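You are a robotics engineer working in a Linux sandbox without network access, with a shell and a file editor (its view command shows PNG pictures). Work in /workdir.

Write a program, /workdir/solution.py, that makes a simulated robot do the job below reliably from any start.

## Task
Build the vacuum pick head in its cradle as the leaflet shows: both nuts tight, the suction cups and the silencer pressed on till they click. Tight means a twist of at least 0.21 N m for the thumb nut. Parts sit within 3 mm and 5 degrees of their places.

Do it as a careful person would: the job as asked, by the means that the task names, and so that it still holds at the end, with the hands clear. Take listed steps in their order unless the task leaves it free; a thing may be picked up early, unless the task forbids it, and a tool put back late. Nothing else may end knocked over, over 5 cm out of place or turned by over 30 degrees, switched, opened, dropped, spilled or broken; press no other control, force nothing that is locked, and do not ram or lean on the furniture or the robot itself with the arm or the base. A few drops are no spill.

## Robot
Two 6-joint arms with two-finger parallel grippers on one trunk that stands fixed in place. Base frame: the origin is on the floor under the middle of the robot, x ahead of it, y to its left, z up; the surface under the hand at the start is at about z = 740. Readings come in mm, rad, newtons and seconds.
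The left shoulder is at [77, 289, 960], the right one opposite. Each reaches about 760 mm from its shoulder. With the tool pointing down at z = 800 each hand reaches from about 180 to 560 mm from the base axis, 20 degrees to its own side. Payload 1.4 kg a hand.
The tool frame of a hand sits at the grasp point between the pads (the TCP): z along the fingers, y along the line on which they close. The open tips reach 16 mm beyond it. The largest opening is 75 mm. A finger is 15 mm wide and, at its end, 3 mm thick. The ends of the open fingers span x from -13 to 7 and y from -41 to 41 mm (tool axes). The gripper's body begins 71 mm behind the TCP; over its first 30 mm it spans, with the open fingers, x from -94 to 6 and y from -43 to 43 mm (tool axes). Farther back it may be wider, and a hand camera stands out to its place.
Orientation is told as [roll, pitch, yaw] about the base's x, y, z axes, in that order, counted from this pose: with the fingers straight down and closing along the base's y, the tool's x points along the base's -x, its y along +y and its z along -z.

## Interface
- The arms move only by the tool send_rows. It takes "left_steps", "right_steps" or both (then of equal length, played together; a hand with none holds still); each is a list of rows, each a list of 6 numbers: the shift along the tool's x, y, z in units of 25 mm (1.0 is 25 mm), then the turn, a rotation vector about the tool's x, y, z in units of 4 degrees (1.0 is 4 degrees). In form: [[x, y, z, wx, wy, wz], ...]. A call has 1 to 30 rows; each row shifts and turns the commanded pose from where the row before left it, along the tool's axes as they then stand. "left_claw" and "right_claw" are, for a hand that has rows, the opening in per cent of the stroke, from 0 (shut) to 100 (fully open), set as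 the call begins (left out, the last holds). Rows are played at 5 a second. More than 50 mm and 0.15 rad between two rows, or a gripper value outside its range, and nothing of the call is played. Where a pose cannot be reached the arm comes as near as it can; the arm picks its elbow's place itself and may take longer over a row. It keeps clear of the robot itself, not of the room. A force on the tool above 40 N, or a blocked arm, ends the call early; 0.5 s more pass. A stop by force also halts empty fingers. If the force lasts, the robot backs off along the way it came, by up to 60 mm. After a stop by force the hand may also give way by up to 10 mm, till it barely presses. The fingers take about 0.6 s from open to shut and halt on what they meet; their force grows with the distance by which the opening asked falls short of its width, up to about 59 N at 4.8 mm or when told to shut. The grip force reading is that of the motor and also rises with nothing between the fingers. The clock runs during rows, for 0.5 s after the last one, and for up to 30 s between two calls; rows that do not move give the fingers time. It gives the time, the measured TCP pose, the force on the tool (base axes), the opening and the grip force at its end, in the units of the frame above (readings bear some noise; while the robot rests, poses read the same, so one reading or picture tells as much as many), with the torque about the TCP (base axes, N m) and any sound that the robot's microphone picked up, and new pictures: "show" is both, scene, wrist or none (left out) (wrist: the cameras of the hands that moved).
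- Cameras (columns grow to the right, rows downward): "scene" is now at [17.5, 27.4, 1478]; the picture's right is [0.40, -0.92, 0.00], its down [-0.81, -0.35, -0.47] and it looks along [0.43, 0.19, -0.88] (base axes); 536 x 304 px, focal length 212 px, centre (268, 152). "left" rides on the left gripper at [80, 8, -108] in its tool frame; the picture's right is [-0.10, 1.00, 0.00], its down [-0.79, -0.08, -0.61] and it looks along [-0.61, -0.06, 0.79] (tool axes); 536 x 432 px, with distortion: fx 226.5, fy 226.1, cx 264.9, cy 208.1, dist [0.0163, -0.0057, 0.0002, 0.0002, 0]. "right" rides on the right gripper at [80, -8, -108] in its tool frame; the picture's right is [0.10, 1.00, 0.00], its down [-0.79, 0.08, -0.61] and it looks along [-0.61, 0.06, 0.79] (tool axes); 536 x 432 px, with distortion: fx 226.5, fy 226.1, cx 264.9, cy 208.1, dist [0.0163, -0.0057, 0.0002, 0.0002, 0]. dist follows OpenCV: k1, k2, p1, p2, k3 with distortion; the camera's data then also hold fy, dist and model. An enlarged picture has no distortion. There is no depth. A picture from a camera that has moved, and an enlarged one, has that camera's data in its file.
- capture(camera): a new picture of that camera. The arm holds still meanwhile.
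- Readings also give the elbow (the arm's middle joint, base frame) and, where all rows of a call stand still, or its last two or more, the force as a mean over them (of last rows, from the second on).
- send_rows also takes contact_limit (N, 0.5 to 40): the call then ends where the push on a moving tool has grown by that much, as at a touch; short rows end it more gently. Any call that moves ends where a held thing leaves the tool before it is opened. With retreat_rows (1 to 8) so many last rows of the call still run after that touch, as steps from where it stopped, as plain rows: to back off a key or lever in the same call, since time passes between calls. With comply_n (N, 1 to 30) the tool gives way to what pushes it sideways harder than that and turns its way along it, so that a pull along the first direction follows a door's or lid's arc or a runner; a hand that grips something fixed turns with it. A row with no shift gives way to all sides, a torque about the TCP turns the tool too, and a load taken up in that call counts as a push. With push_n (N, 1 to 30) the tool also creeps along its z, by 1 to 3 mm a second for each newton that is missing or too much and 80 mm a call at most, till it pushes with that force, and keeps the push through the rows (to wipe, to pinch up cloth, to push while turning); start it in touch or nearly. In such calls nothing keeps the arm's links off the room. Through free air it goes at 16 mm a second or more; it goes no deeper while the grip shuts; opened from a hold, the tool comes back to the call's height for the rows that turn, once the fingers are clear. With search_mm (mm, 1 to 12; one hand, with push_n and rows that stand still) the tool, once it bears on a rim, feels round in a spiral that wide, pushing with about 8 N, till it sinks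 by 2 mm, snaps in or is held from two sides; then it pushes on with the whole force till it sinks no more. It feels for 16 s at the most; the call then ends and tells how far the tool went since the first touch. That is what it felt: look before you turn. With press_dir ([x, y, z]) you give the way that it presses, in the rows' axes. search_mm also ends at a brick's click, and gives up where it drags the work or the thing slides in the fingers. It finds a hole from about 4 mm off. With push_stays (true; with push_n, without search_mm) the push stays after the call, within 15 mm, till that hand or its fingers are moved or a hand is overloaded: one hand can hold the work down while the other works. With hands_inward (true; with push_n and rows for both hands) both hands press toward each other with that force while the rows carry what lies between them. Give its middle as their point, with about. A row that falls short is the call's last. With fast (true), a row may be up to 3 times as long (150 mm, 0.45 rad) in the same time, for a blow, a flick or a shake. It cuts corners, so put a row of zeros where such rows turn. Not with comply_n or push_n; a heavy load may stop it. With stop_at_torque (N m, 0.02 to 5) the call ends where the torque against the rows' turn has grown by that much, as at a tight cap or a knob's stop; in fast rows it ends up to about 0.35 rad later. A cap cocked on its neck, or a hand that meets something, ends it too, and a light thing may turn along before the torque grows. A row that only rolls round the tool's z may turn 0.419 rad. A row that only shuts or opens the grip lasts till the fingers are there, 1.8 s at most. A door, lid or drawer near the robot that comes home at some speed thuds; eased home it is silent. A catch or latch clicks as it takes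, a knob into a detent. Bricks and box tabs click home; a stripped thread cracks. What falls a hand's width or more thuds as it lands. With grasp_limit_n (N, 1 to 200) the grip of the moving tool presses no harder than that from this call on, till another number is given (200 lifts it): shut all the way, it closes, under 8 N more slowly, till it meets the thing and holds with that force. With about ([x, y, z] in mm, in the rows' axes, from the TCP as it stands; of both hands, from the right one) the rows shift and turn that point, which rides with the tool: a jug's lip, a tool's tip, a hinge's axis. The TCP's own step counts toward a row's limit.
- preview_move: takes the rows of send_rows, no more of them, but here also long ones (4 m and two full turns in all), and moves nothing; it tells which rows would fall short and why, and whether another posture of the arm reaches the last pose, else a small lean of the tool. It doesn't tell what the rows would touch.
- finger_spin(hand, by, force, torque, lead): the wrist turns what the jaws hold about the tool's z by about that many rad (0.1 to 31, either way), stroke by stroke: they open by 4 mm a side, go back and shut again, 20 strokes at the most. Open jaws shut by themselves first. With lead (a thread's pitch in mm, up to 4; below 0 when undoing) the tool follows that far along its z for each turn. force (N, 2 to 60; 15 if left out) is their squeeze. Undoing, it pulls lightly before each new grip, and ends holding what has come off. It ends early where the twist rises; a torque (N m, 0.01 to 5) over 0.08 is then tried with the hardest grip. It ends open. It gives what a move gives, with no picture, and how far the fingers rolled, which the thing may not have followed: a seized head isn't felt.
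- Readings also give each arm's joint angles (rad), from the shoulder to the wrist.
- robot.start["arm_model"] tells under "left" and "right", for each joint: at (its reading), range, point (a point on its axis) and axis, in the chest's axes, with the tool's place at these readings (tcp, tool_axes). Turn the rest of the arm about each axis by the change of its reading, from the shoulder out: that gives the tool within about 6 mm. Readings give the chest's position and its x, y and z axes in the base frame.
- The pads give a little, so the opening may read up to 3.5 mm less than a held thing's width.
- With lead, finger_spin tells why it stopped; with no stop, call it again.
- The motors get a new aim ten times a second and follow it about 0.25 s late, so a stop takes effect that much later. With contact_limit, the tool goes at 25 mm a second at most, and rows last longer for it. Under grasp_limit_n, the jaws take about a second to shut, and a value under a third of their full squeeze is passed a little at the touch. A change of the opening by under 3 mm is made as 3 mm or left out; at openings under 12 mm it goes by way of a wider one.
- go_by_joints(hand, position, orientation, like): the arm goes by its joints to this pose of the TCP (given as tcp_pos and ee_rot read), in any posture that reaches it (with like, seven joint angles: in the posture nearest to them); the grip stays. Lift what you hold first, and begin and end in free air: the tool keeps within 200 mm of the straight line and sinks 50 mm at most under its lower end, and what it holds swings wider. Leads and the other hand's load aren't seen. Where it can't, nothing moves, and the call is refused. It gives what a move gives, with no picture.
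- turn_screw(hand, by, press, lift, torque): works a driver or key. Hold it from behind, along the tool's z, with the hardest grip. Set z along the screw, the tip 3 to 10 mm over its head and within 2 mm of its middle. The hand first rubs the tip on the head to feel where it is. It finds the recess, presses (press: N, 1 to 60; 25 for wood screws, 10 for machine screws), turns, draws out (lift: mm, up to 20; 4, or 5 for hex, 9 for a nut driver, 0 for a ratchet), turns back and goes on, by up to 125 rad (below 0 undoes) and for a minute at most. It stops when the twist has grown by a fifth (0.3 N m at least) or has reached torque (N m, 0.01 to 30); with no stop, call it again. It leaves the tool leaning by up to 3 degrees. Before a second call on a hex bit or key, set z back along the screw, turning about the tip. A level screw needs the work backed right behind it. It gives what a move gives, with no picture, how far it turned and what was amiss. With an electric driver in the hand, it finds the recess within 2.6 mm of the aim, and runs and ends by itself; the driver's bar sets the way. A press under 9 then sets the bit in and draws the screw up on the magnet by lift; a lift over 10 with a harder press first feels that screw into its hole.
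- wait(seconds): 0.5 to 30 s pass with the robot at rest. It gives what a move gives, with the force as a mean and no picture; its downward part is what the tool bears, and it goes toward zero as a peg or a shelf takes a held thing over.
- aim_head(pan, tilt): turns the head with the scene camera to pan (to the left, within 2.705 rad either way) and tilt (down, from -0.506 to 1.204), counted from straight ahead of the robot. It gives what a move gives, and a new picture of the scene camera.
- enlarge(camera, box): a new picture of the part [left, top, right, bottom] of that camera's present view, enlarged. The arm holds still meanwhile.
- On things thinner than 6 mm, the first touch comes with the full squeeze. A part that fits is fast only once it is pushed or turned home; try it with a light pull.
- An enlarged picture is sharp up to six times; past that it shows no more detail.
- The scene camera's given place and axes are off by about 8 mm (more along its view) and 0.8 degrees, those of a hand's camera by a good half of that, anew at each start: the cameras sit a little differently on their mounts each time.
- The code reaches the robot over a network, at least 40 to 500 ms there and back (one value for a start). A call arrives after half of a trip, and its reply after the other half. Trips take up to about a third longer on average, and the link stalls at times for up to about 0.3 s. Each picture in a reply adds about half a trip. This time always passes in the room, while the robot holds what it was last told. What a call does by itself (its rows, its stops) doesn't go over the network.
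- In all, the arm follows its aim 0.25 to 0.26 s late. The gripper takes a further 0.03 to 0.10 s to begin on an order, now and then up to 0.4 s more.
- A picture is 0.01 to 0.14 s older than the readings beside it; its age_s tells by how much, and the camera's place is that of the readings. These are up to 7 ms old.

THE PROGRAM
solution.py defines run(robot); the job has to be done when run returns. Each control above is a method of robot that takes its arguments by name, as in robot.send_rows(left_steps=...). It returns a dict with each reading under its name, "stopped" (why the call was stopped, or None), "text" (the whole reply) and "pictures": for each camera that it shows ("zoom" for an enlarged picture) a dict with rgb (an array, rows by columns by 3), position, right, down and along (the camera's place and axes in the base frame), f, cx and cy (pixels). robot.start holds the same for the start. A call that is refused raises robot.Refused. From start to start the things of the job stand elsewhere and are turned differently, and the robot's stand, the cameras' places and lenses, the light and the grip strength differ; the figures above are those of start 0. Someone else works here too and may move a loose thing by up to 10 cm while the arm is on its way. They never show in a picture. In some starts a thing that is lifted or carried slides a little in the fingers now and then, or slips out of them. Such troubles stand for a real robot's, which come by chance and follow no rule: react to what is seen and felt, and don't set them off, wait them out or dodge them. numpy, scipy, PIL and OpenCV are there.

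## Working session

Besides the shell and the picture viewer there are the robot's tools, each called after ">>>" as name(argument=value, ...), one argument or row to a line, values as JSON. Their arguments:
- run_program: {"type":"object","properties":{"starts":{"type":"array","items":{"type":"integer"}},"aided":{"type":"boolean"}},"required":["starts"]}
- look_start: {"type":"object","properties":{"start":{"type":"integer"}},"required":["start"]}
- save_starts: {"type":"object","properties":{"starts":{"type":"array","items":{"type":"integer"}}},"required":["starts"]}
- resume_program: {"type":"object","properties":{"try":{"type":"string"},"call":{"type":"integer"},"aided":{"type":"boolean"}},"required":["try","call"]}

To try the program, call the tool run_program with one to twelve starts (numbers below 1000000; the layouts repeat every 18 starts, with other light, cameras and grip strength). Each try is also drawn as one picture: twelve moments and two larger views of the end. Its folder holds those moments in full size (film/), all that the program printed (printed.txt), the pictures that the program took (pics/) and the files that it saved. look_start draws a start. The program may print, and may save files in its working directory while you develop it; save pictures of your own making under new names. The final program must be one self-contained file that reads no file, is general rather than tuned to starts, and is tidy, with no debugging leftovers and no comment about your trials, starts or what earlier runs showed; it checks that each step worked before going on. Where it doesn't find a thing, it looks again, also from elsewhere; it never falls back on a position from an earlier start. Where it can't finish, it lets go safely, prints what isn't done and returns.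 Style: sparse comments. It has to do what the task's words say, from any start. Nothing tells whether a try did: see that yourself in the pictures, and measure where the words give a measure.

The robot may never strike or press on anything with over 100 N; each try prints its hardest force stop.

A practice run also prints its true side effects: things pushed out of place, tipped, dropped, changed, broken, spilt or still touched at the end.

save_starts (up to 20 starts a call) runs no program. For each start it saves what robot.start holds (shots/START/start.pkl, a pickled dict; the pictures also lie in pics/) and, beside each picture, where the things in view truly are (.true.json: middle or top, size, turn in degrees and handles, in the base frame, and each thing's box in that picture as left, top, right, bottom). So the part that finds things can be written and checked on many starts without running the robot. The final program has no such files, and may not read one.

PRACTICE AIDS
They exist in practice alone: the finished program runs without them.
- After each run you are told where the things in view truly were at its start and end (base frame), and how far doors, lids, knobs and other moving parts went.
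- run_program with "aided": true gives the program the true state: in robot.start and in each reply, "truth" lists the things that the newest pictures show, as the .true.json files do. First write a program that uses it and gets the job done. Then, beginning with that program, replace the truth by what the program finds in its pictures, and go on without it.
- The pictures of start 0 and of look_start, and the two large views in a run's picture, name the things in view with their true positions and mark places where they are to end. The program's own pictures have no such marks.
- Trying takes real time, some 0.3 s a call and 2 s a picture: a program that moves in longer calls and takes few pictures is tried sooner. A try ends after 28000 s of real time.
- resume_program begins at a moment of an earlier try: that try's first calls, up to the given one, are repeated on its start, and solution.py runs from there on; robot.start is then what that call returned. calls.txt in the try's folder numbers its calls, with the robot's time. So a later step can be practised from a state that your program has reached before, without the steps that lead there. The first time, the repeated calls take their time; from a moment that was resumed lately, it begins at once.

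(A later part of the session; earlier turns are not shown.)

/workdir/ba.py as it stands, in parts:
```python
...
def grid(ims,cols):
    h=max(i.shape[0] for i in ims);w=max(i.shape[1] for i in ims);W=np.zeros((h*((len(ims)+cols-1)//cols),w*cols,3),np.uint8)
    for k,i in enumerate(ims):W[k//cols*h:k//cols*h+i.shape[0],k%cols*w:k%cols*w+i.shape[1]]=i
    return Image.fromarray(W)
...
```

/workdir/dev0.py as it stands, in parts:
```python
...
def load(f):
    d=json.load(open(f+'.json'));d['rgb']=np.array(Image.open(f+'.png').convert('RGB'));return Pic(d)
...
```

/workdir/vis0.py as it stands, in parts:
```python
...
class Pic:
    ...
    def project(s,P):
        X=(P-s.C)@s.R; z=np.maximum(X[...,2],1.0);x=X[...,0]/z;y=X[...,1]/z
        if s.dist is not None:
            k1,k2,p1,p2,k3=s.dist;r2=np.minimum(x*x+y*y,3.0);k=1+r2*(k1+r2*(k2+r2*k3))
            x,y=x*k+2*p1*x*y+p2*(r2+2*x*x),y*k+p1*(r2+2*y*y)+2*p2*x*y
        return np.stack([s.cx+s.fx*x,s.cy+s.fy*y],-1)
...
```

```bash
cd /workdir && cat vis0.py && cat ba.py && cat dev0.py
```

```text
import numpy as np, cv2
from kin import *
class Pic:
    def __init__(s,d,R=None,C=None):
        s.rgb=np.asarray(d['rgb']); s.h,s.w=s.rgb.shape[:2]
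        s.fx=d['f'];s.fy=d.get('fy',d['f']);s.cx=d['cx']-0.5;s.cy=d['cy']-0.5;s.dist=d.get('dist')
        s.R=Rot.from_matrix(np.array([d['right'],d['down'],d['along']]).T).as_matrix() if R is None else R
        s.C=np.array(d['position'],float) if C is None else C
        s.im=cv2.GaussianBlur(s.rgb.astype(np.float32),(0,0),0.8)
    def project(s,P):
        X=(P-s.C)@s.R; z=np.maximum(X[...,2],1.0);x=X[...,0]/z;y=X[...,1]/z
        if s.dist is not None:
            k1,k2,p1,p2,k3=s.dist;r2=np.minimum(x*x+y*y,3.0);k=1+r2*(k1+r2*(k2+r2*k3))
            x,y=x*k+2*p1*x*y+p2*(r2+2*x*x),y*k+p1*(r2+2*y*y)+2*p2*x*y
        return np.stack([s.cx+s.fx*x,s.cy+s.fy*y],-1)
    def ray(s,uv):
        uv=np.asarray(uv,float);x=(uv[...,0]-s.cx)/s.fx;y=(uv[...,1]-s.cy)/s.fy
        if s.dist is not None:
            k1,k2,p1,p2,k3=s.dist;x0,y0=x,y
            for _ in range(5):
                r2=x*x+y*y;k=1+r2*(k1+r2*(k2+r2*k3))
                x,y=(x0-2*p1*x*y-p2*(r2+2*x*x))/k,(y0-p1*(r2+2*y*y)-2*p2*x*y)/k
        return np.stack([x,y,np.ones_like(x)],-1)@s.R.T
    def onz(s,uv,z):
        d=s.ray(uv);return s.C+d*((z-s.C[2])/d[...,2])[...,None]
    def sample(s,uv):
        return cv2.remap(s.im,uv[...,0].astype(np.float32),uv[...,1].astype(np.float32),cv2.INTER_LINEAR,borderMode=cv2.BORDER_REPLICATE)
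def seg(a,b,step):
    a=np.array(a,float);b=np.array(b,float);L=np.linalg.norm(b-a);n=max(1,int(round(L/step)))
    t=(np.arange(n)+.5)/n
    return a+t[:,None]*(b-a),np.tile((b-a)/L,(n,1))
def ring(x,r,z,step):
    n=max(10,int(2*np.pi*r/step));a=np.arange(n)*2*np.pi/n
    return np.c_[x+r*np.cos(a),r*np.sin(a),np.full(n,z)],np.c_[-np.sin(a),np.cos(a),np.zeros(n)]
def boxlines(lo,hi):
    out=[]
    for ax in range(3):
        o=[i for i in range(3) if i!=ax]
        for a in (lo,hi):
            for b in (lo,hi):
                p=[0,0,0];p[o[0]]=a[o[0]];p[o[1]]=b[o[1]];q=list(p);p[ax]=lo[ax];q[ax]=hi[ax];out.append((p,q))
    return out
class Shape:
    def __init__(s,boxes=(),lines=(),lathes=(),rings=(),step=3.07,fine=1.53):
        s.boxes=[(np.array(a,float),np.array(b,float)) for a,b in boxes]
        s.lathes=[(x,np.array(p,float)) for x,p in lathes]
        e=[seg(a,b,step) for a,b in lines]+[ring(x,r,z,fine) for x,r,z in rings]
        s.P=np.vstack([a for a,_ in e]);s.T=np.vstack([b for _,b in e])
        G=[np.zeros((0,5))]
        for x,p in s.lathes:
            for a,b in zip(p,p[1:]):
                if abs(b[1]-a[1])>0.3:
                    q,t=seg(a,b,fine*0.7);G.append(np.c_[np.full(len(q),x),q,t])
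        s.G=np.vstack(G)
    def edges(s,C):
        x,r,z,tr,tz=s.G.T
        rho=np.hypot(C[0]-x,C[1]);az=np.arctan2(C[1],C[0]-x)
        c=(r+tr*(C[2]-z)/tz)/rho;ok=np.abs(c)<0.97;w=np.arccos(np.clip(c,-1,1))
        P=[s.P];T=[s.T]
        for a in (az+w,az-w):
            P.append(np.c_[x+r*np.cos(a),r*np.sin(a),z]);T.append(np.c_[tr*np.cos(a),tr*np.sin(a),tz])
        return np.vstack(P),np.vstack(T),np.r_[np.ones(len(s.P),bool),ok,ok]
    def hides(s,P,C,m=-0.12):
        D=C-P;D=D/np.linalg.norm(D,axis=1)[:,None];D=np.where(np.abs(D)<1e-9,1e-9,D);H=np.zeros(len(P),bool)
        def span(lo,hi):
            a=(lo-P)/D;b=(hi-P)/D
            return np.maximum(np.minimum(a,b).max(1),0),np.maximum(a,b).min(1)
        for lo,hi in s.boxes:
            a,b=span(lo-m,hi+m);H|=b>a
        for x,p in s.lathes:
            r=p[:,0].max()+m
            a,b=span(np.array([x-r,-r,p[0,1]-m]),np.array([x+r,r,p[-1,1]+m]));i=np.flatnonzero((b>a)&~H)
            if len(i):
                Q=P[i,None]+(a[i,None]+(b-a)[i,None]*np.linspace(0,1,40)**1.5)[...,None]*D[i,None]
                rr=np.minimum(np.interp(Q[...,2]+m,p[:,1],p[:,0]),np.interp(Q[...,2]-m,p[:,1],p[:,0]))
                H[i]=(np.hypot(Q[...,0]-x,Q[...,1])<rr+m).any(1)
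        return H
def search(pic,uv,n,L):
    s=np.arange(-L-1,L+1.01,0.5);t=np.c_[-n[:,1],n[:,0]]
    Q=uv[:,None]+s[None,:,None]*n[:,None]
    v=sum(pic.sample(Q+k*t[:,None]) for k in (-1.5,0,1.5))/3
    g=np.linalg.norm(v[:,2:]-v[:,:-2],axis=2);s=s[1:-1]
    pk=(g[:,1:-1]>=g[:,:-2])&(g[:,1:-1]>g[:,2:])
    sc=np.where(pk,g[:,1:-1]/(g[:,1:-1]+12)*np.exp(-0.5*(s[1:-1]/(0.7*L))**2),0)
    j=sc.argmax(1)+1;i=np.arange(len(uv));a,b,c=g[i,j-1],g[i,j],g[i,j+1]
    return s[j]+0.25*(a-c)/np.minimum(a-2*b+c,-1e-6),np.where(sc.max(1)>0,b,0)
from dev0 import *
import sys
HX=[-118,-76,-38,0,38,76,118]
D0=dict(bt=10,b0=100.3,b1=146,bw=25.8,pw=15.8,pl=135.8,pz=30,h1=38,h2=76,h3=118,m0=9.15,m1=7.15,m3=4.4,p0=6.4,p1=5.6,p3=4.4,cz0=14,cz1=22,cw=15,sr=3.9,fz=5.7,tz=55)
def shapes(d):
    B=[([-150,-45,0],[150,45,d['bt']])];Ln=boxlines(*B[0])
    for g in (1,-1):
        def bx(x0,x1,y0,y1,z0,z1): return ([min(g*x0,g*x1),y0,z0],[max(g*x0,g*x1),y1,z1])
        b0,b1,bw,pw,pl,pz=[d[k] for k in('b0','b1','bw','pw','pl','pz')]
        B+=[bx(b0,b1,-bw,bw,d['bt']-1,pz),bx(b0,b1,-bw,-pw,pz-1,36),bx(b0,b1,pw,bw,pz-1,36),bx(pl,b1,-bw,bw,pz-1,36)]
        U=[(b0,-bw),(b1,-bw),(b1,bw),(b0,bw),(b0,pw),(pl,pw),(pl,-pw),(b0,-pw)]
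        Ln+=[((g*a[0],a[1],36),(g*b[0],b[1],36)) for a,b in zip(U,U[1:]+U[:1])]
        Ln+=[((g*a[0],a[1],d['bt']),(g*b[0],b[1],d['bt'])) for a,b in zip(U[:4],U[1:4]+U[:1])]
        Ln+=[((g*a[0],a[1],pz),(g*b[0],b[1],pz)) for a,b in zip(U[4:],U[5:]+U[4:5])]
        Ln+=[((g*a[0],a[1],d['bt']),(g*a[0],a[1],36)) for a in U[:4]]
    cr=Shape(B,Ln)
    hx=[-d['h3'],-d['h2'],-d['h1'],0,d['h1'],d['h2'],d['h3']]
    b=([-135,-22,0],[135,22,24]);ma=Shape([b],boxlines(*b),rings=[(x,d['m'+k],24) for x,k in zip(hx,'3110113')])
    b=([-135,-22,0],[135,22,8]);pl=Shape([b],boxlines(*b),rings=[(x,d['p'+k],8) for x,k in zip(hx,'3110113')])
    b=([-135,-d['cw'],d['cz0']],[135,d['cw'],d['cz1']]);r=d['sr']
    ca=Shape([b],boxlines(*b),lathes=[(x,[(r,d['cz1']),(r,70.5),(r-1.2,72)]) for x in(hx[0],hx[-1])]+[(0,[(25,0),(25,d['fz'])])],rings=[(0,25,0),(0,25,d['fz'])]+[(x,r,z) for x in (hx[0],hx[-1]) for z in(d['cz1'],d['tz'])])
    return dict(cradle=cr,manifold=ma,plate=pl,bar=ca)
def Rz(a): return rotv([0,0,a])
FING=np.array([[218,185],[224,215],[224,318],[280,318],[280,288],[338,288],[326,200],[328,172],[345,178],[375,225],[425,250],[465,300],[420,345],[420,380],[380,432],[190,432],[160,380],[115,295],[140,255],[180,225],[205,185]],float)
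def dark(pic,uv):
    if pic.poly is None: return np.zeros(len(uv),bool)
    x=(uv-[pic.cx,pic.cy])/pic.fx*226.5+[264.4,207.6]
    return np.array([cv2.pointPolygonTest(pic.poly.astype('f'),(float(a),float(b)),True)>-10 for a,b in x],bool).reshape(-1)
def geom(S,O,pic,vis=True):
    PP=[];TT=[];VV=[]
    for n,(p,R) in O.items():
        P,T,ok=S[n.rstrip('0123456789')].edges((pic.C-p)@R);PP.append(P@R.T+p);TT.append(T@R.T);VV.append(ok)
    P=np.vstack(PP);T=np.vstack(TT);ok=np.concatenate(VV)
    uv=pic.project(P)
    if not vis: return uv
    ok&=(uv[:,0]>3)&(uv[:,1]>3)&(uv[:,0]<pic.w-4)&(uv[:,1]<pic.h-4)&((P-pic.C)@pic.R[:,2]>20)
    i=np.flatnonzero(ok)
    for n,(p,R) in O.items(): i=i[~S[n.rstrip('0123456789')].hides((P[i]-p)@R,(pic.C-p)@R)]
    i=i[~dark(pic,uv[i])]
    t=pic.project(P[i]+0.1*T[i])-uv[i];t/=np.linalg.norm(t,axis=1)[:,None]+1e-12
    return i,P[i],uv[i],np.c_[-t[:,1],t[:,0]]
def draw(S,O,pic,k=2):
    im=cv2.resize(pic.rgb,None,fx=k,fy=k,interpolation=cv2.INTER_CUBIC)
    for u,v in geom(S,O,pic)[2]: cv2.circle(im,(int(((u+.5)*k-.5)*16),int(((v+.5)*k-.5)*16)),10,(255,0,255),-1,cv2.LINE_AA,4)
    return im
def move(pic,x,c):
    Q=rotv(x[3:]);pic.C=c+Q@(pic.C-c)+x[:3];pic.R=Q@pic.R
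def coarse(S,O,pic,rng):
    i,P,uv,n=geom(S,O,pic)
    k=max(1,int(pic.fx/300));im=cv2.GaussianBlur(pic.im,(0,0),1.5*k);gx=cv2.Sobel(im,-1,1,0)/8*k;gy=cv2.Sobel(im,-1,0,1)/8*k
    j=np.random.default_rng(0).permutation(len(P))[:400];P=P[j];n=n[j];best=(-1,);c=P.mean(0);R0_,C0=pic.R,pic.C
    g=np.arange(-rng,rng+1,2)*k;Dv=np.stack(np.meshgrid(g,g),-1).reshape(-1,2)
    for a in np.radians(np.arange(-6,6.1,1.5)):
      for dz in (-8,0,8):
        pic.R,pic.C=R0_,C0;move(pic,np.r_[0,0,dz,0,0,a],c);uv=pic.project(P).round().astype(int)
        q=uv[None]+Dv[:,None];u=np.clip(q[...,0],0,pic.w-1);v=np.clip(q[...,1],0,pic.h-1)
        e=np.abs(gx[v,u,1]*n[:,0]+gy[v,u,1]*n[:,1]);sc=(e/(e+4)).mean(1);b=sc.argmax()
        if sc[b]>best[0]:
            u0=pic.project(c);a0,a1=pic.ray(u0),pic.ray(u0+Dv[b]);dist=(c-pic.C)@pic.R[:,2]
            best=(sc[b],pic.R,pic.C+(a0-a1)*dist)
    pic.R,pic.C=best[1:]
def fitcam(S,O,pic,Ls=(10,8,6,4,3,2,2)):
    for L in Ls:
        L=L*max(1,pic.fx/600)
        i,P,uv,n=geom(S,O,pic);s,g=search(pic,uv,n,L);c=P.mean(0)
        J=np.zeros((len(P),6))
        for k in range(6):
            e=np.eye(6)[k]*(0.01 if k<3 else 1e-4);J[:,k]=((pic.project(P-e[:3]-np.cross(e[3:],P-c))-uv)*n).sum(1)/e[k]
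        x=np.zeros(6);w0=g/(g+5)*(g>2)
        for it in range(8):
            w=w0/(1+((s-J@x)/(0.25*L))**2)**2;x=np.linalg.solve(J.T@(J*w[:,None])+np.diag([.05]*3+[1000]*3)*L,J.T@(w*s))
        move(pic,x,c)
    return np.mean((np.abs(s-J@x)<1)&(g>2)),len(s)
def bundle(mk,d,O,pics,free,freeobj=(),iters=4,L=2.5):
    for it in range(iters):
        S=mk(d);Sd=[mk({**d,k:d[k]+1e-3}) for k in free];N=len(free)+3*len(freeobj)+6*len(pics);A=np.zeros((N,N));b=np.zeros(N);cs=[]
        for m,pic in enumerate(pics):
            i,P,uv,n=geom(S,O,pic);s,g=search(pic,uv,n,L*max(1,pic.fx/500));c=P.mean(0);cs.append(c);J=np.zeros((len(P),N))
            for k,Sk in enumerate(Sd):J[:,k]=((geom(Sk,O,pic,False)[i]-uv)*n).sum(1)/1e-3
            for k,o in enumerate(freeobj):
                p,R=O[o]
                for a,q in enumerate([(p+[1e-3,0,0],R),(p+[0,1e-3,0],R),(p,Rz(1e-5)@R)]):J[:,len(free)+3*k+a]=((geom(S,{**O,o:q},pic,False)[i]-uv)*n).sum(1)/1e-3
            for k in range(6):
                e=np.eye(6)[k]*(0.01 if k<3 else 1e-4);J[:,N-6*len(pics)+6*m+k]=((pic.project(P-e[:3]-np.cross(e[3:],P-c))-uv)*n).sum(1)/e[k]
            w=g/(g+5)*(g>2)/(1+(s/(0.5*L))**2)**2;A+=J.T@(J*w[:,None]);b+=J.T@(w*s)
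        x=np.linalg.solve(A+np.eye(N)*0.3,b)
        for k,f in enumerate(free):d[f]+=x[k]
        for k,o in enumerate(freeobj):
            p,R=O[o];y=x[len(free)+3*k:];O[o]=(p+[y[0],y[1],0],Rz(y[2]/100)@R)
        for m,pic in enumerate(pics):move(pic,x[N-6*len(pics)+6*m:][:6],cs[m])
    print({k:round(float(d[k]),2) for k in free},{o:(O[o][0].round(2),np.degrees(logr(O[o][1]))[2].round(2)) for o in freeobj})
def grid(ims,cols):
    h=max(i.shape[0] for i in ims);w=max(i.shape[1] for i in ims);W=np.zeros((h*((len(ims)+cols-1)//cols),w*cols,3),np.uint8)
    for k,i in enumerate(ims):W[k//cols*h:k//cols*h+i.shape[0],k%cols*w:k%cols*w+i.shape[1]]=i
    return Image.fromarray(W)
def truth(s):
    th={}
    for c in ['scene','left','right']:
        for t in json.load(open(f'shots/{s}/pics/000_{c}.true.json'))['things']: th[(t['name'],tuple(t['centre']))]=t
    return list(th.values())
def bigO(s):
    N={'build cradle':'cradle','carrier bar':'bar','vacuum manifold':'manifold','clamp plate':'plate'}
    return {N[t['name']]:(np.array(t['centre'][:2]+[t['foot_top_z'][0]]),Rz(np.radians(t['yaw']))) for t in truth(s) if t['name'] in N}
import pickle,json
from vis0 import *
from PIL import Image
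np.set_printoptions(suppress=True,linewidth=200)
def load(f):
    d=json.load(open(f+'.json'));d['rgb']=np.array(Image.open(f+'.png').convert('RGB'));return Pic(d)
def ortho(p,x0,x1,y0,y1,z,s=4):
    X,Y=np.meshgrid(np.arange(x1,x0,-1/s),np.arange(y1,y0,-1/s),indexing='ij')
    uv=p.project(np.stack([X,Y,np.full_like(X,z)],-1))
    im=cv2.remap(p.rgb,uv[...,0].astype('f'),uv[...,1].astype('f'),cv2.INTER_CUBIC)
    for x in range(x0+10,x1,10):
        v=int((x1-x)*s);im[v,:8]=(255,0,0);cv2.putText(im,str(x),(8,v+3),0,0.3,(255,0,0))
    for y in range(y0+10,y1,10):
        u=int((y1-y)*s);im[:8,u]=(255,0,0);cv2.putText(im,str(y),(u-8,18),0,0.3,(255,0,0))
    return im
```

View /workdir/start0/pics/000_scene.png

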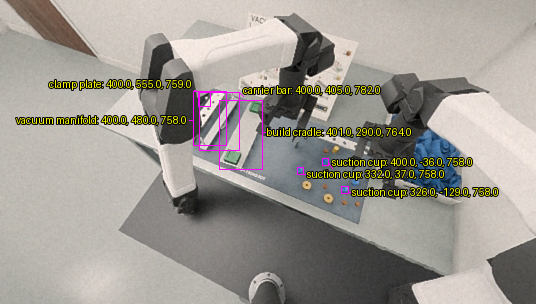

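```bash
cd /workdir && ls runs runs/009_start19 runs/009_start19/pics && cat mont.py && cat runs/009_start19/calls.txt | cut -c1-200
```

```text
runs:
002_start1
003_start12
004_start17
005_start12
005_start17
006_start12
006_start17
007_start16
007_start17
007_start2
007_start8
008_start12
009_start18
009_start19
009_start20
009_start21
009_start22
009_start23
009_start24
009_start25
009_start26
009_start27
009_start28
009_start29
010_start30
010_start31
010_start32
010_start33
010_start34
010_start35

runs/009_start19:
calls.txt
film
film.png
log.pkl
pics
printed.txt
solution.py

runs/009_start19/pics:
000_left.json
000_left.png
000_right.json
000_right.png
000_scene.json
000_scene.png
001_left.json
001_left.png
001_right.json
001_right.png
002_zoom.json
002_zoom.png
003_zoom.json
003_zoom.png
006_zoom.json
006_zoom.png
007_zoom.json
007_zoom.png
009_zoom.json
009_zoom.png
010_zoom.json
010_zoom.png
011_scene.json
011_scene.png
012_zoom.json
012_zoom.png
013_zoom.json
013_zoom.png
014_zoom.json
014_zoom.png
015_zoom.json
015_zoom.png
016_zoom.json
016_zoom.png
017_zoom.json
017_zoom.png
018_zoom.json
018_zoom.png
019_zoom.json
019_zoom.png
020_zoom.json
020_zoom.png
021_left.json
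021_left.png
021_right.json
021_right.png
022_left.json
022_left.png
022_right.json
022_right.png
import sys
from PIL import Image, ImageDraw
def mont(fs,out,cols=2,scale=1.0,label=True):
    ims=[Image.open(f).convert('RGB') for f in fs]
    w=int(max(i.size[0] for i in ims)*scale);h=int(max(i.size[1] for i in ims)*scale)
    rows=(len(ims)+cols-1)//cols
    W=Image.new('RGB',(w*cols,h*rows))
    for k,(i,f) in enumerate(zip(ims,fs)):
        i=i.resize((int(i.size[0]*scale),int(i.size[1]*scale)),Image.LANCZOS)
        if label: ImageDraw.Draw(i).text((3,3),f.split('/')[-1],fill=(255,0,255))
        W.paste(i,((k%cols)*w,(k//cols)*h))
    W.save(out)
if __name__=='__main__':
    mont(sys.argv[4:],sys.argv[1],int(sys.argv[2]),float(sys.argv[3]))
1 3.4 s send_rows
2 3.6 s enlarge
3 3.8 s enlarge
4 5.1 s send_rows
5 5.2 s enlarge
6 5.4 s enlarge
7 6.7 s send_rows
8 6.8 s enlarge
9 7.0 s enlarge
10 8.2 s aim_head
11 8.4 s enlarge
12 8.6 s enlarge
13 8.8 s enlarge
14 8.9 s enlarge
15 9.1 s enlarge
16 9.3 s enlarge
17 9.4 s enlarge
18 9.6 s enlarge
19 9.8 s enlarge
20 12.3 s send_rows
21 14.2 s send_rows
```

```bash
cd /workdir && d=runs/009_start19/pics && python3 mont.py tmp/a.png 3 1.0 $d/020_zoom.png $d/019_zoom.png $d/018_zoom.png $d/017_zoom.png $d/016_zoom.png $d/015_zoom.png $d/014_zoom.png $d/013_zoom.png $d/012_zoom.png $d/011_scene.png
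```

```text
(no output)
```

View /workdir/tmp/a.png

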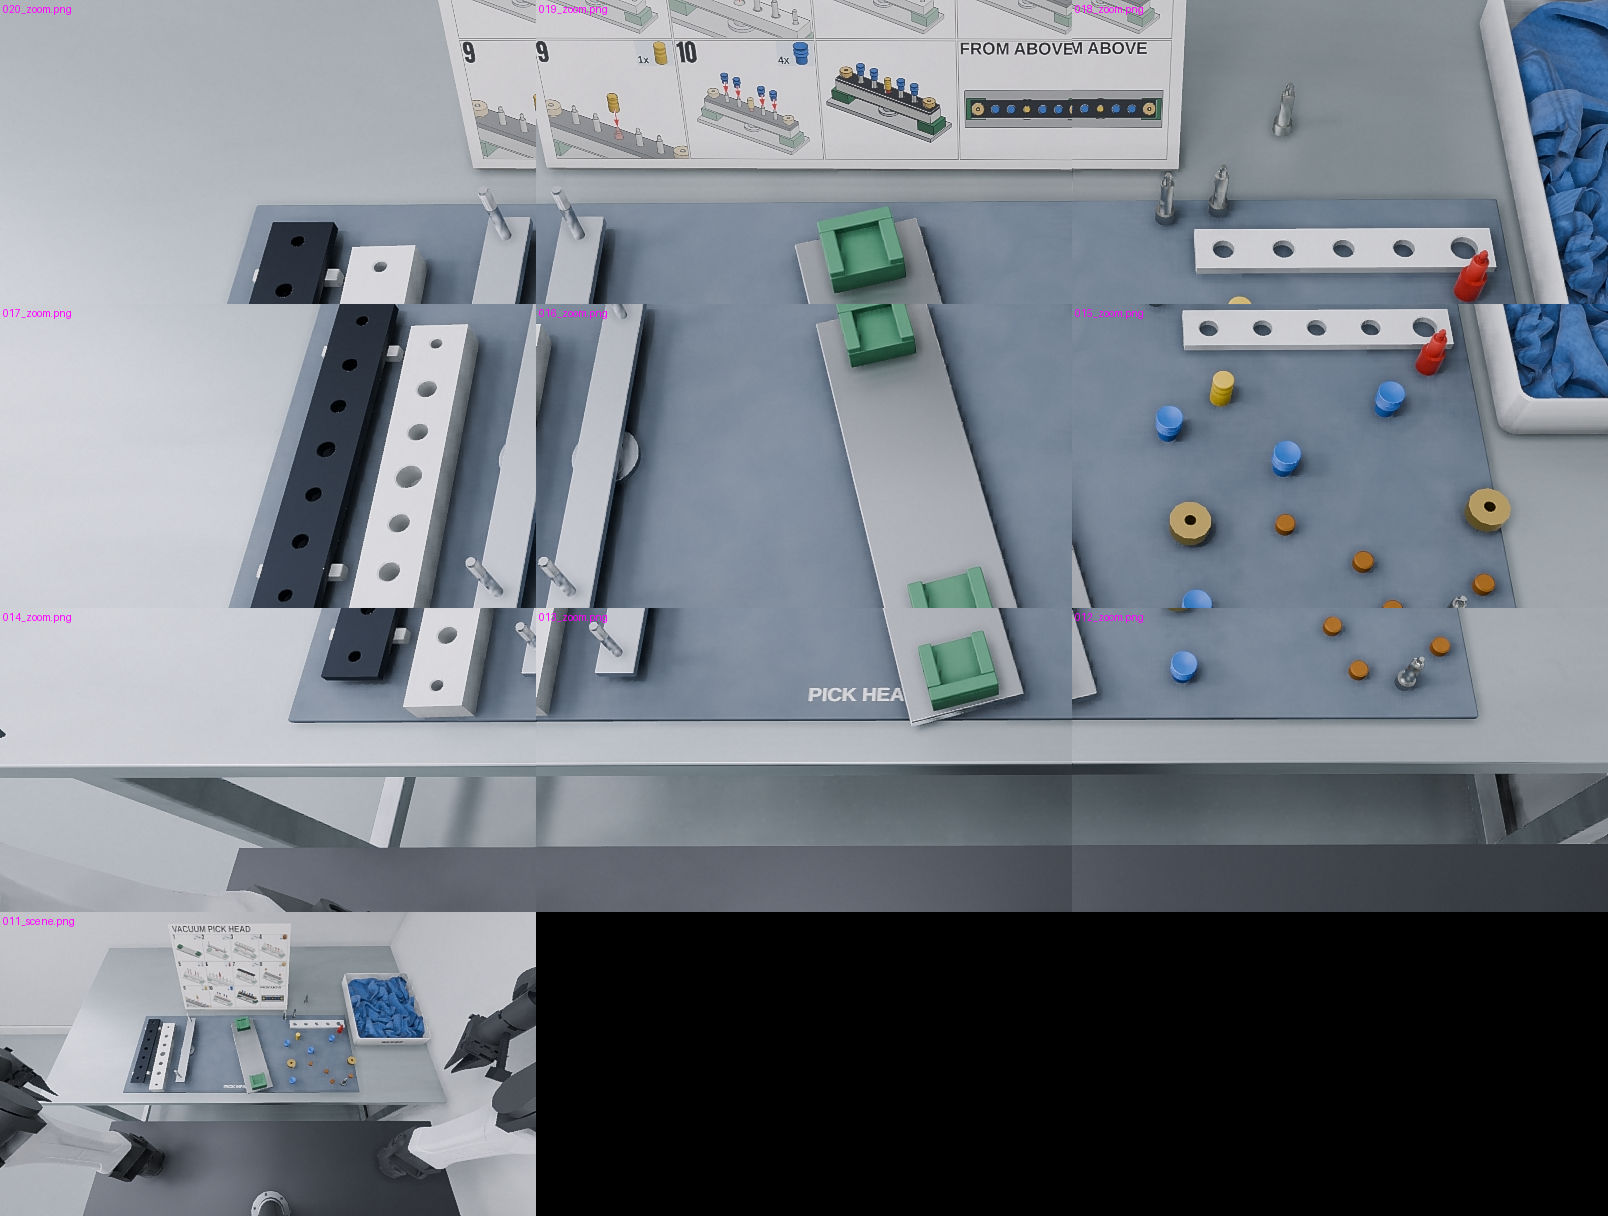

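```bash
cd /workdir && d=runs/005_start12/pics && ls $d | grep png | tr '\n' ' '; for s in 009_start22 009_start28 010_start33 010_start35; do ls runs/$s/pics/*png | tail -2; done; python3 mont.py tmp/a.png 3 1.0 $d/038_zoom.png $d/044_zoom.png $d/046_zoom.png $d/049_zoom.png $d/051_zoom.png $d/053_zoom.png $(ls runs/009_start22/pics/*zoom.png | tail -1) $(ls runs/009_start28/pics/*zoom.png | tail -1) $(ls runs/010_start35/pics/*zoom.png | tail -1)
```

```text
000_left.png 000_right.png 000_scene.png 001_left.png 002_zoom.png 003_left.png 004_zoom.png 005_left.png 006_zoom.png 008_left.png 009_zoom.png 011_right.png 012_zoom.png 013_right.png 015_zoom.png 016_right.png 017_zoom.png 018_right.png 019_zoom.png 022_left.png 023_zoom.png 024_left.png 025_zoom.png 026_left.png 028_zoom.png 029_left.png 030_zoom.png 031_left.png 033_zoom.png 034_left.png 035_zoom.png 036_left.png 038_zoom.png 039_left.png 040_right.png 041_zoom.png 043_right.png 044_zoom.png 045_right.png 046_zoom.png 047_right.png 049_zoom.png 050_right.png 051_zoom.png 052_right.png 053_zoom.png runs/009_start22/pics/024_right.png
runs/009_start22/pics/025_zoom.png
runs/009_start28/pics/024_right.png
runs/009_start28/pics/025_zoom.png
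runs/010_start33/pics/024_right.png
runs/010_start33/pics/025_zoom.png
runs/010_start35/pics/024_right.png
runs/010_start35/pics/025_zoom.png
```

View /workdir/tmp/a.png

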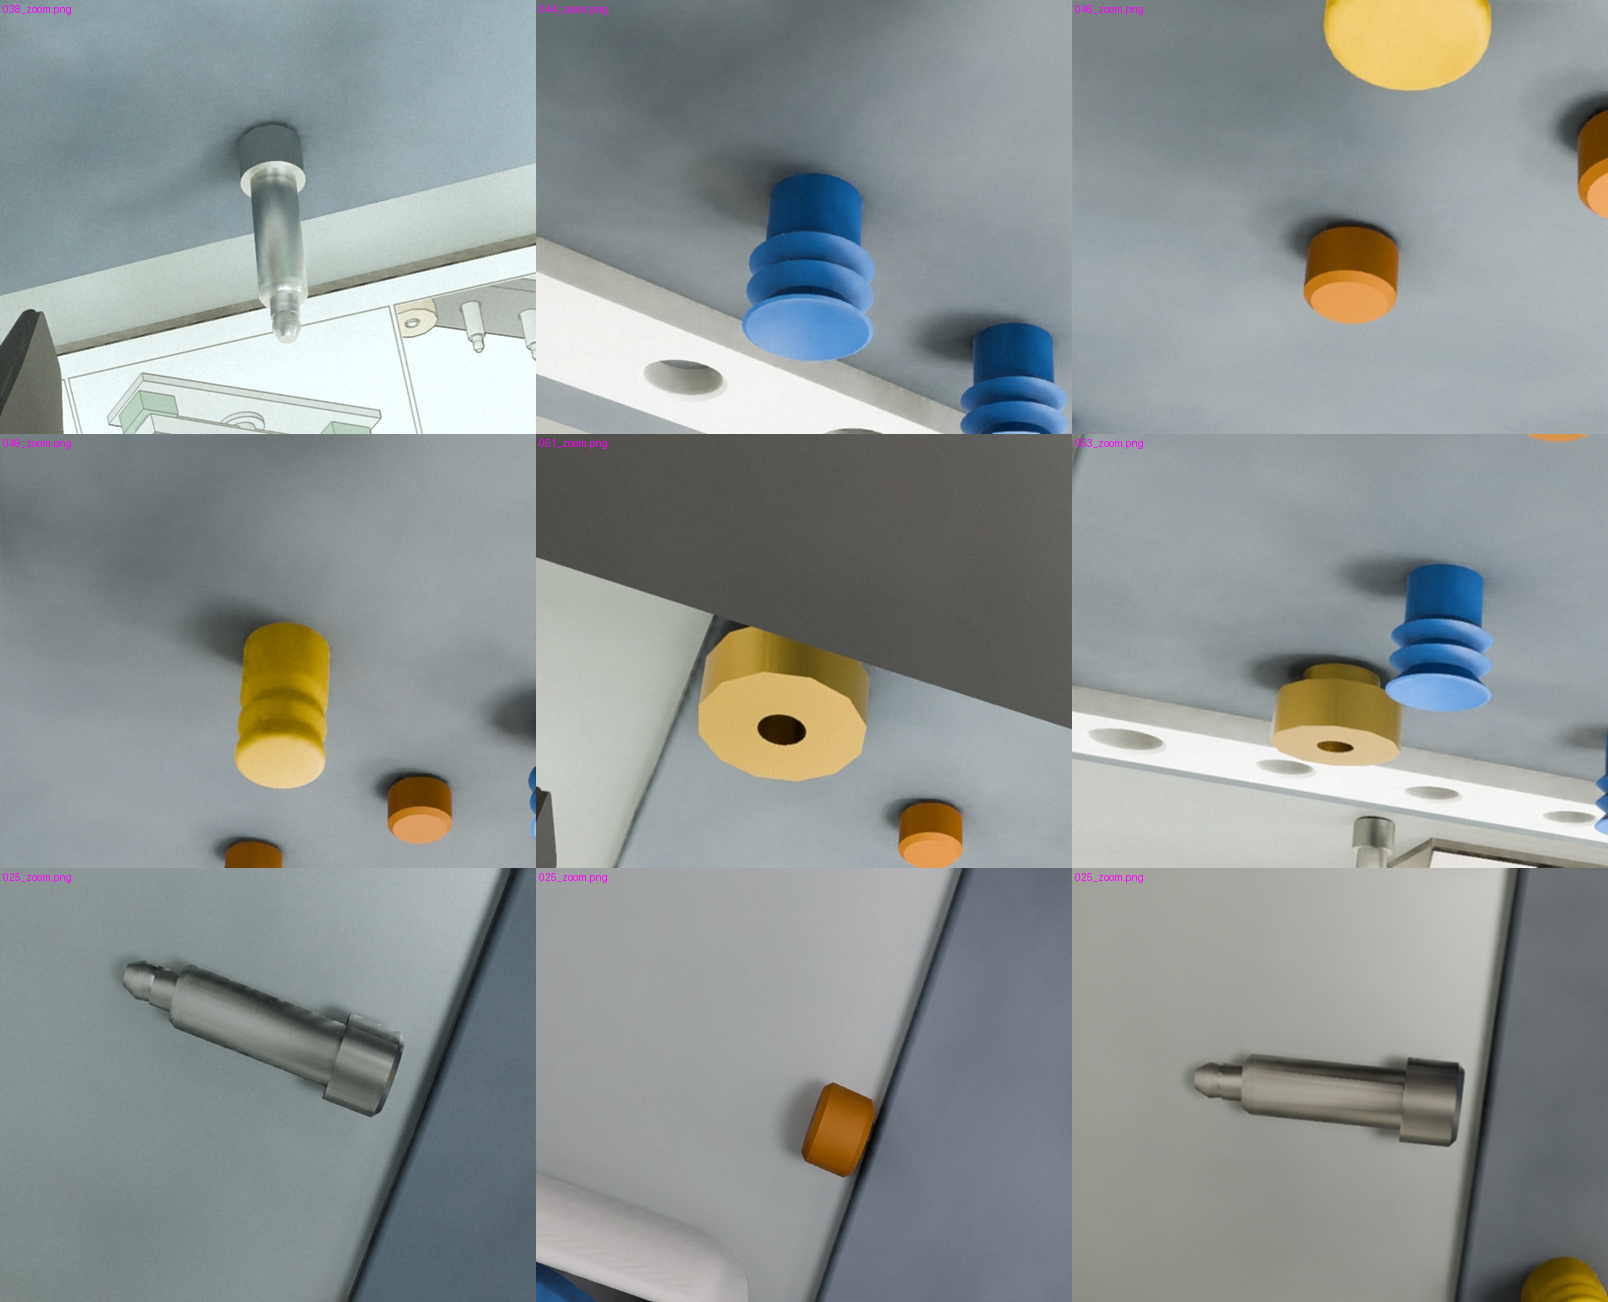

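```bash
cd /workdir && d=runs/009_start19/pics; e=runs/009_start24/pics; python3 mont.py tmp/a.png 4 0.75 $d/001_left.png $d/002_zoom.png $d/006_zoom.png $d/009_zoom.png $d/001_right.png $d/003_zoom.png $d/007_zoom.png $d/010_zoom.png $e/021_left.png $e/021_right.png $e/022_left.png $e/022_right.png
```

```text
(no output)
```

View /workdir/tmp/a.png

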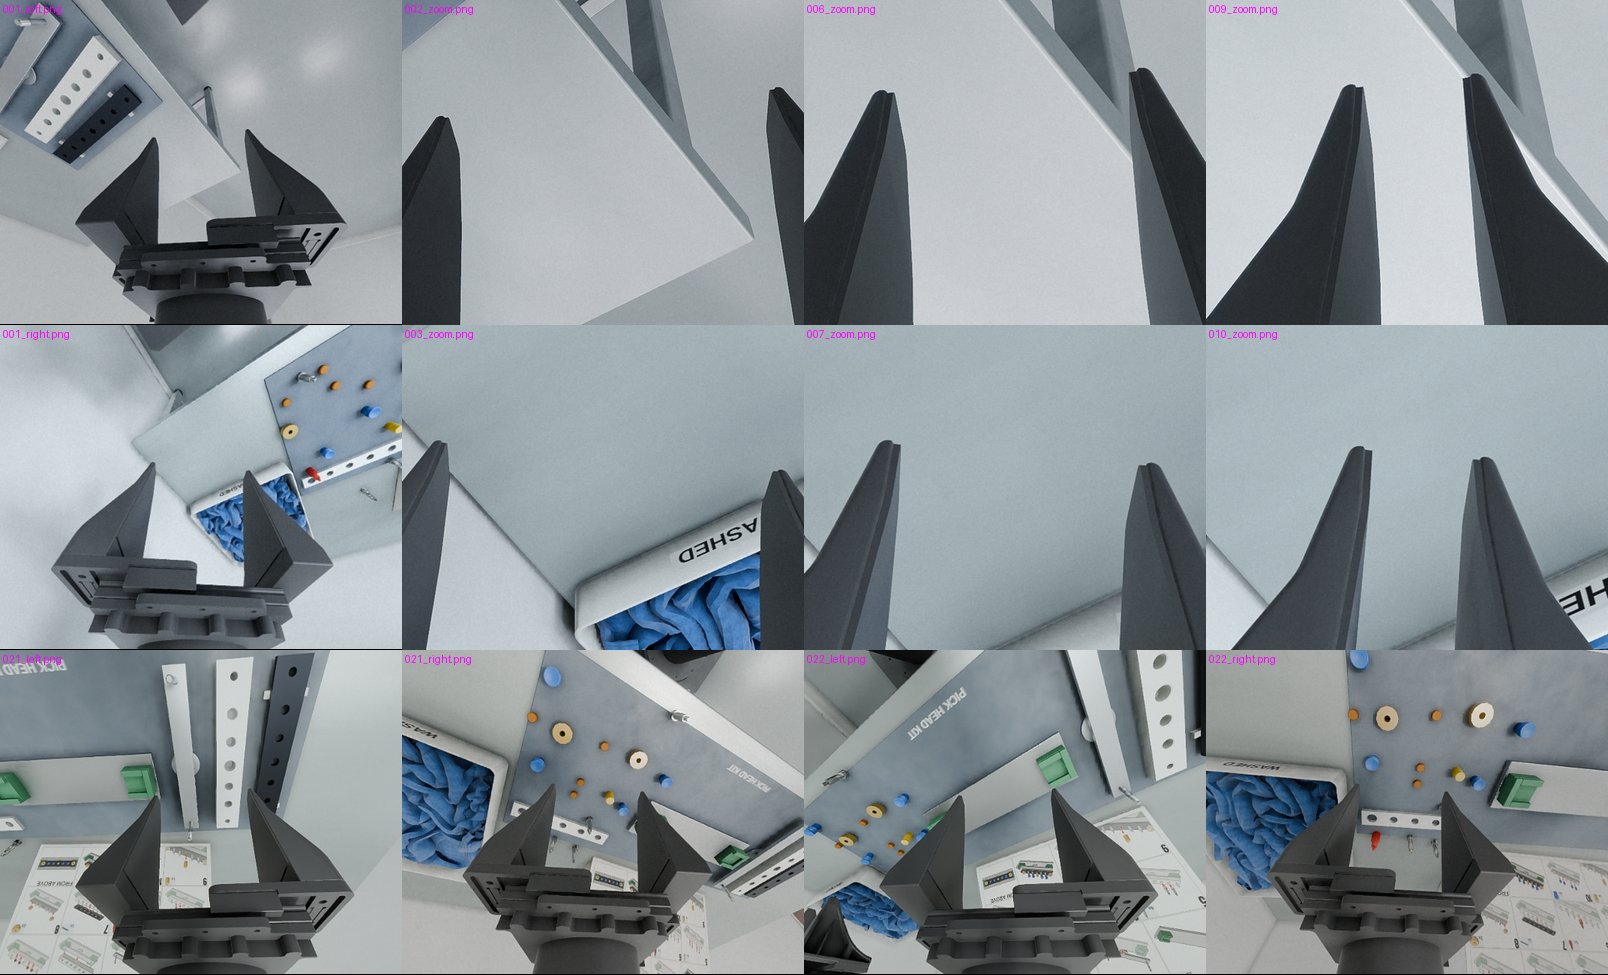

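```bash
cd /workdir && cat > t5.py <<'E'
from ba import *
import glob
ims=[]
for s in range(18,36):
    d=glob.glob(f'runs/0*_start{s}')[0]+'/pics/'
    sc=sorted(glob.glob(d+'*_scene.png'))[-1];n=int(sc.split('/')[-1][:3])
    X,Y=np.meshgrid(np.arange(760,130,-1.),np.arange(690,-380,-1.),indexing='ij');P=np.stack([X,Y,np.full_like(X,746)],-1)
    p=load(sc[:-4]);uv=p.project(P).astype('f');out=cv2.remap(p.rgb,uv[...,0],uv[...,1],cv2.INTER_LINEAR)
    for k in range(1,10):
        p=load(d+f'{n+k:03d}_zoom');uv=p.project(P).astype('f');ok=(uv[...,0]>0)&(uv[...,1]>0)&(uv[...,0]<p.w-1)&(uv[...,1]<p.h-1)
        out[ok]=cv2.remap(p.rgb,uv[...,0],uv[...,1],cv2.INTER_LINEAR)[ok]
    cv2.putText(out,str(s%18),(5,30),0,1,(255,0,255),2)
    ims.append(cv2.resize(out,None,fx=.6,fy=.6,interpolation=cv2.INTER_AREA))
grid(ims[:9],3).save('tmp/a.png');grid(ims[9:],3).save('tmp/b.png')
E
python3 t5.py
```

```text
(no output)
```

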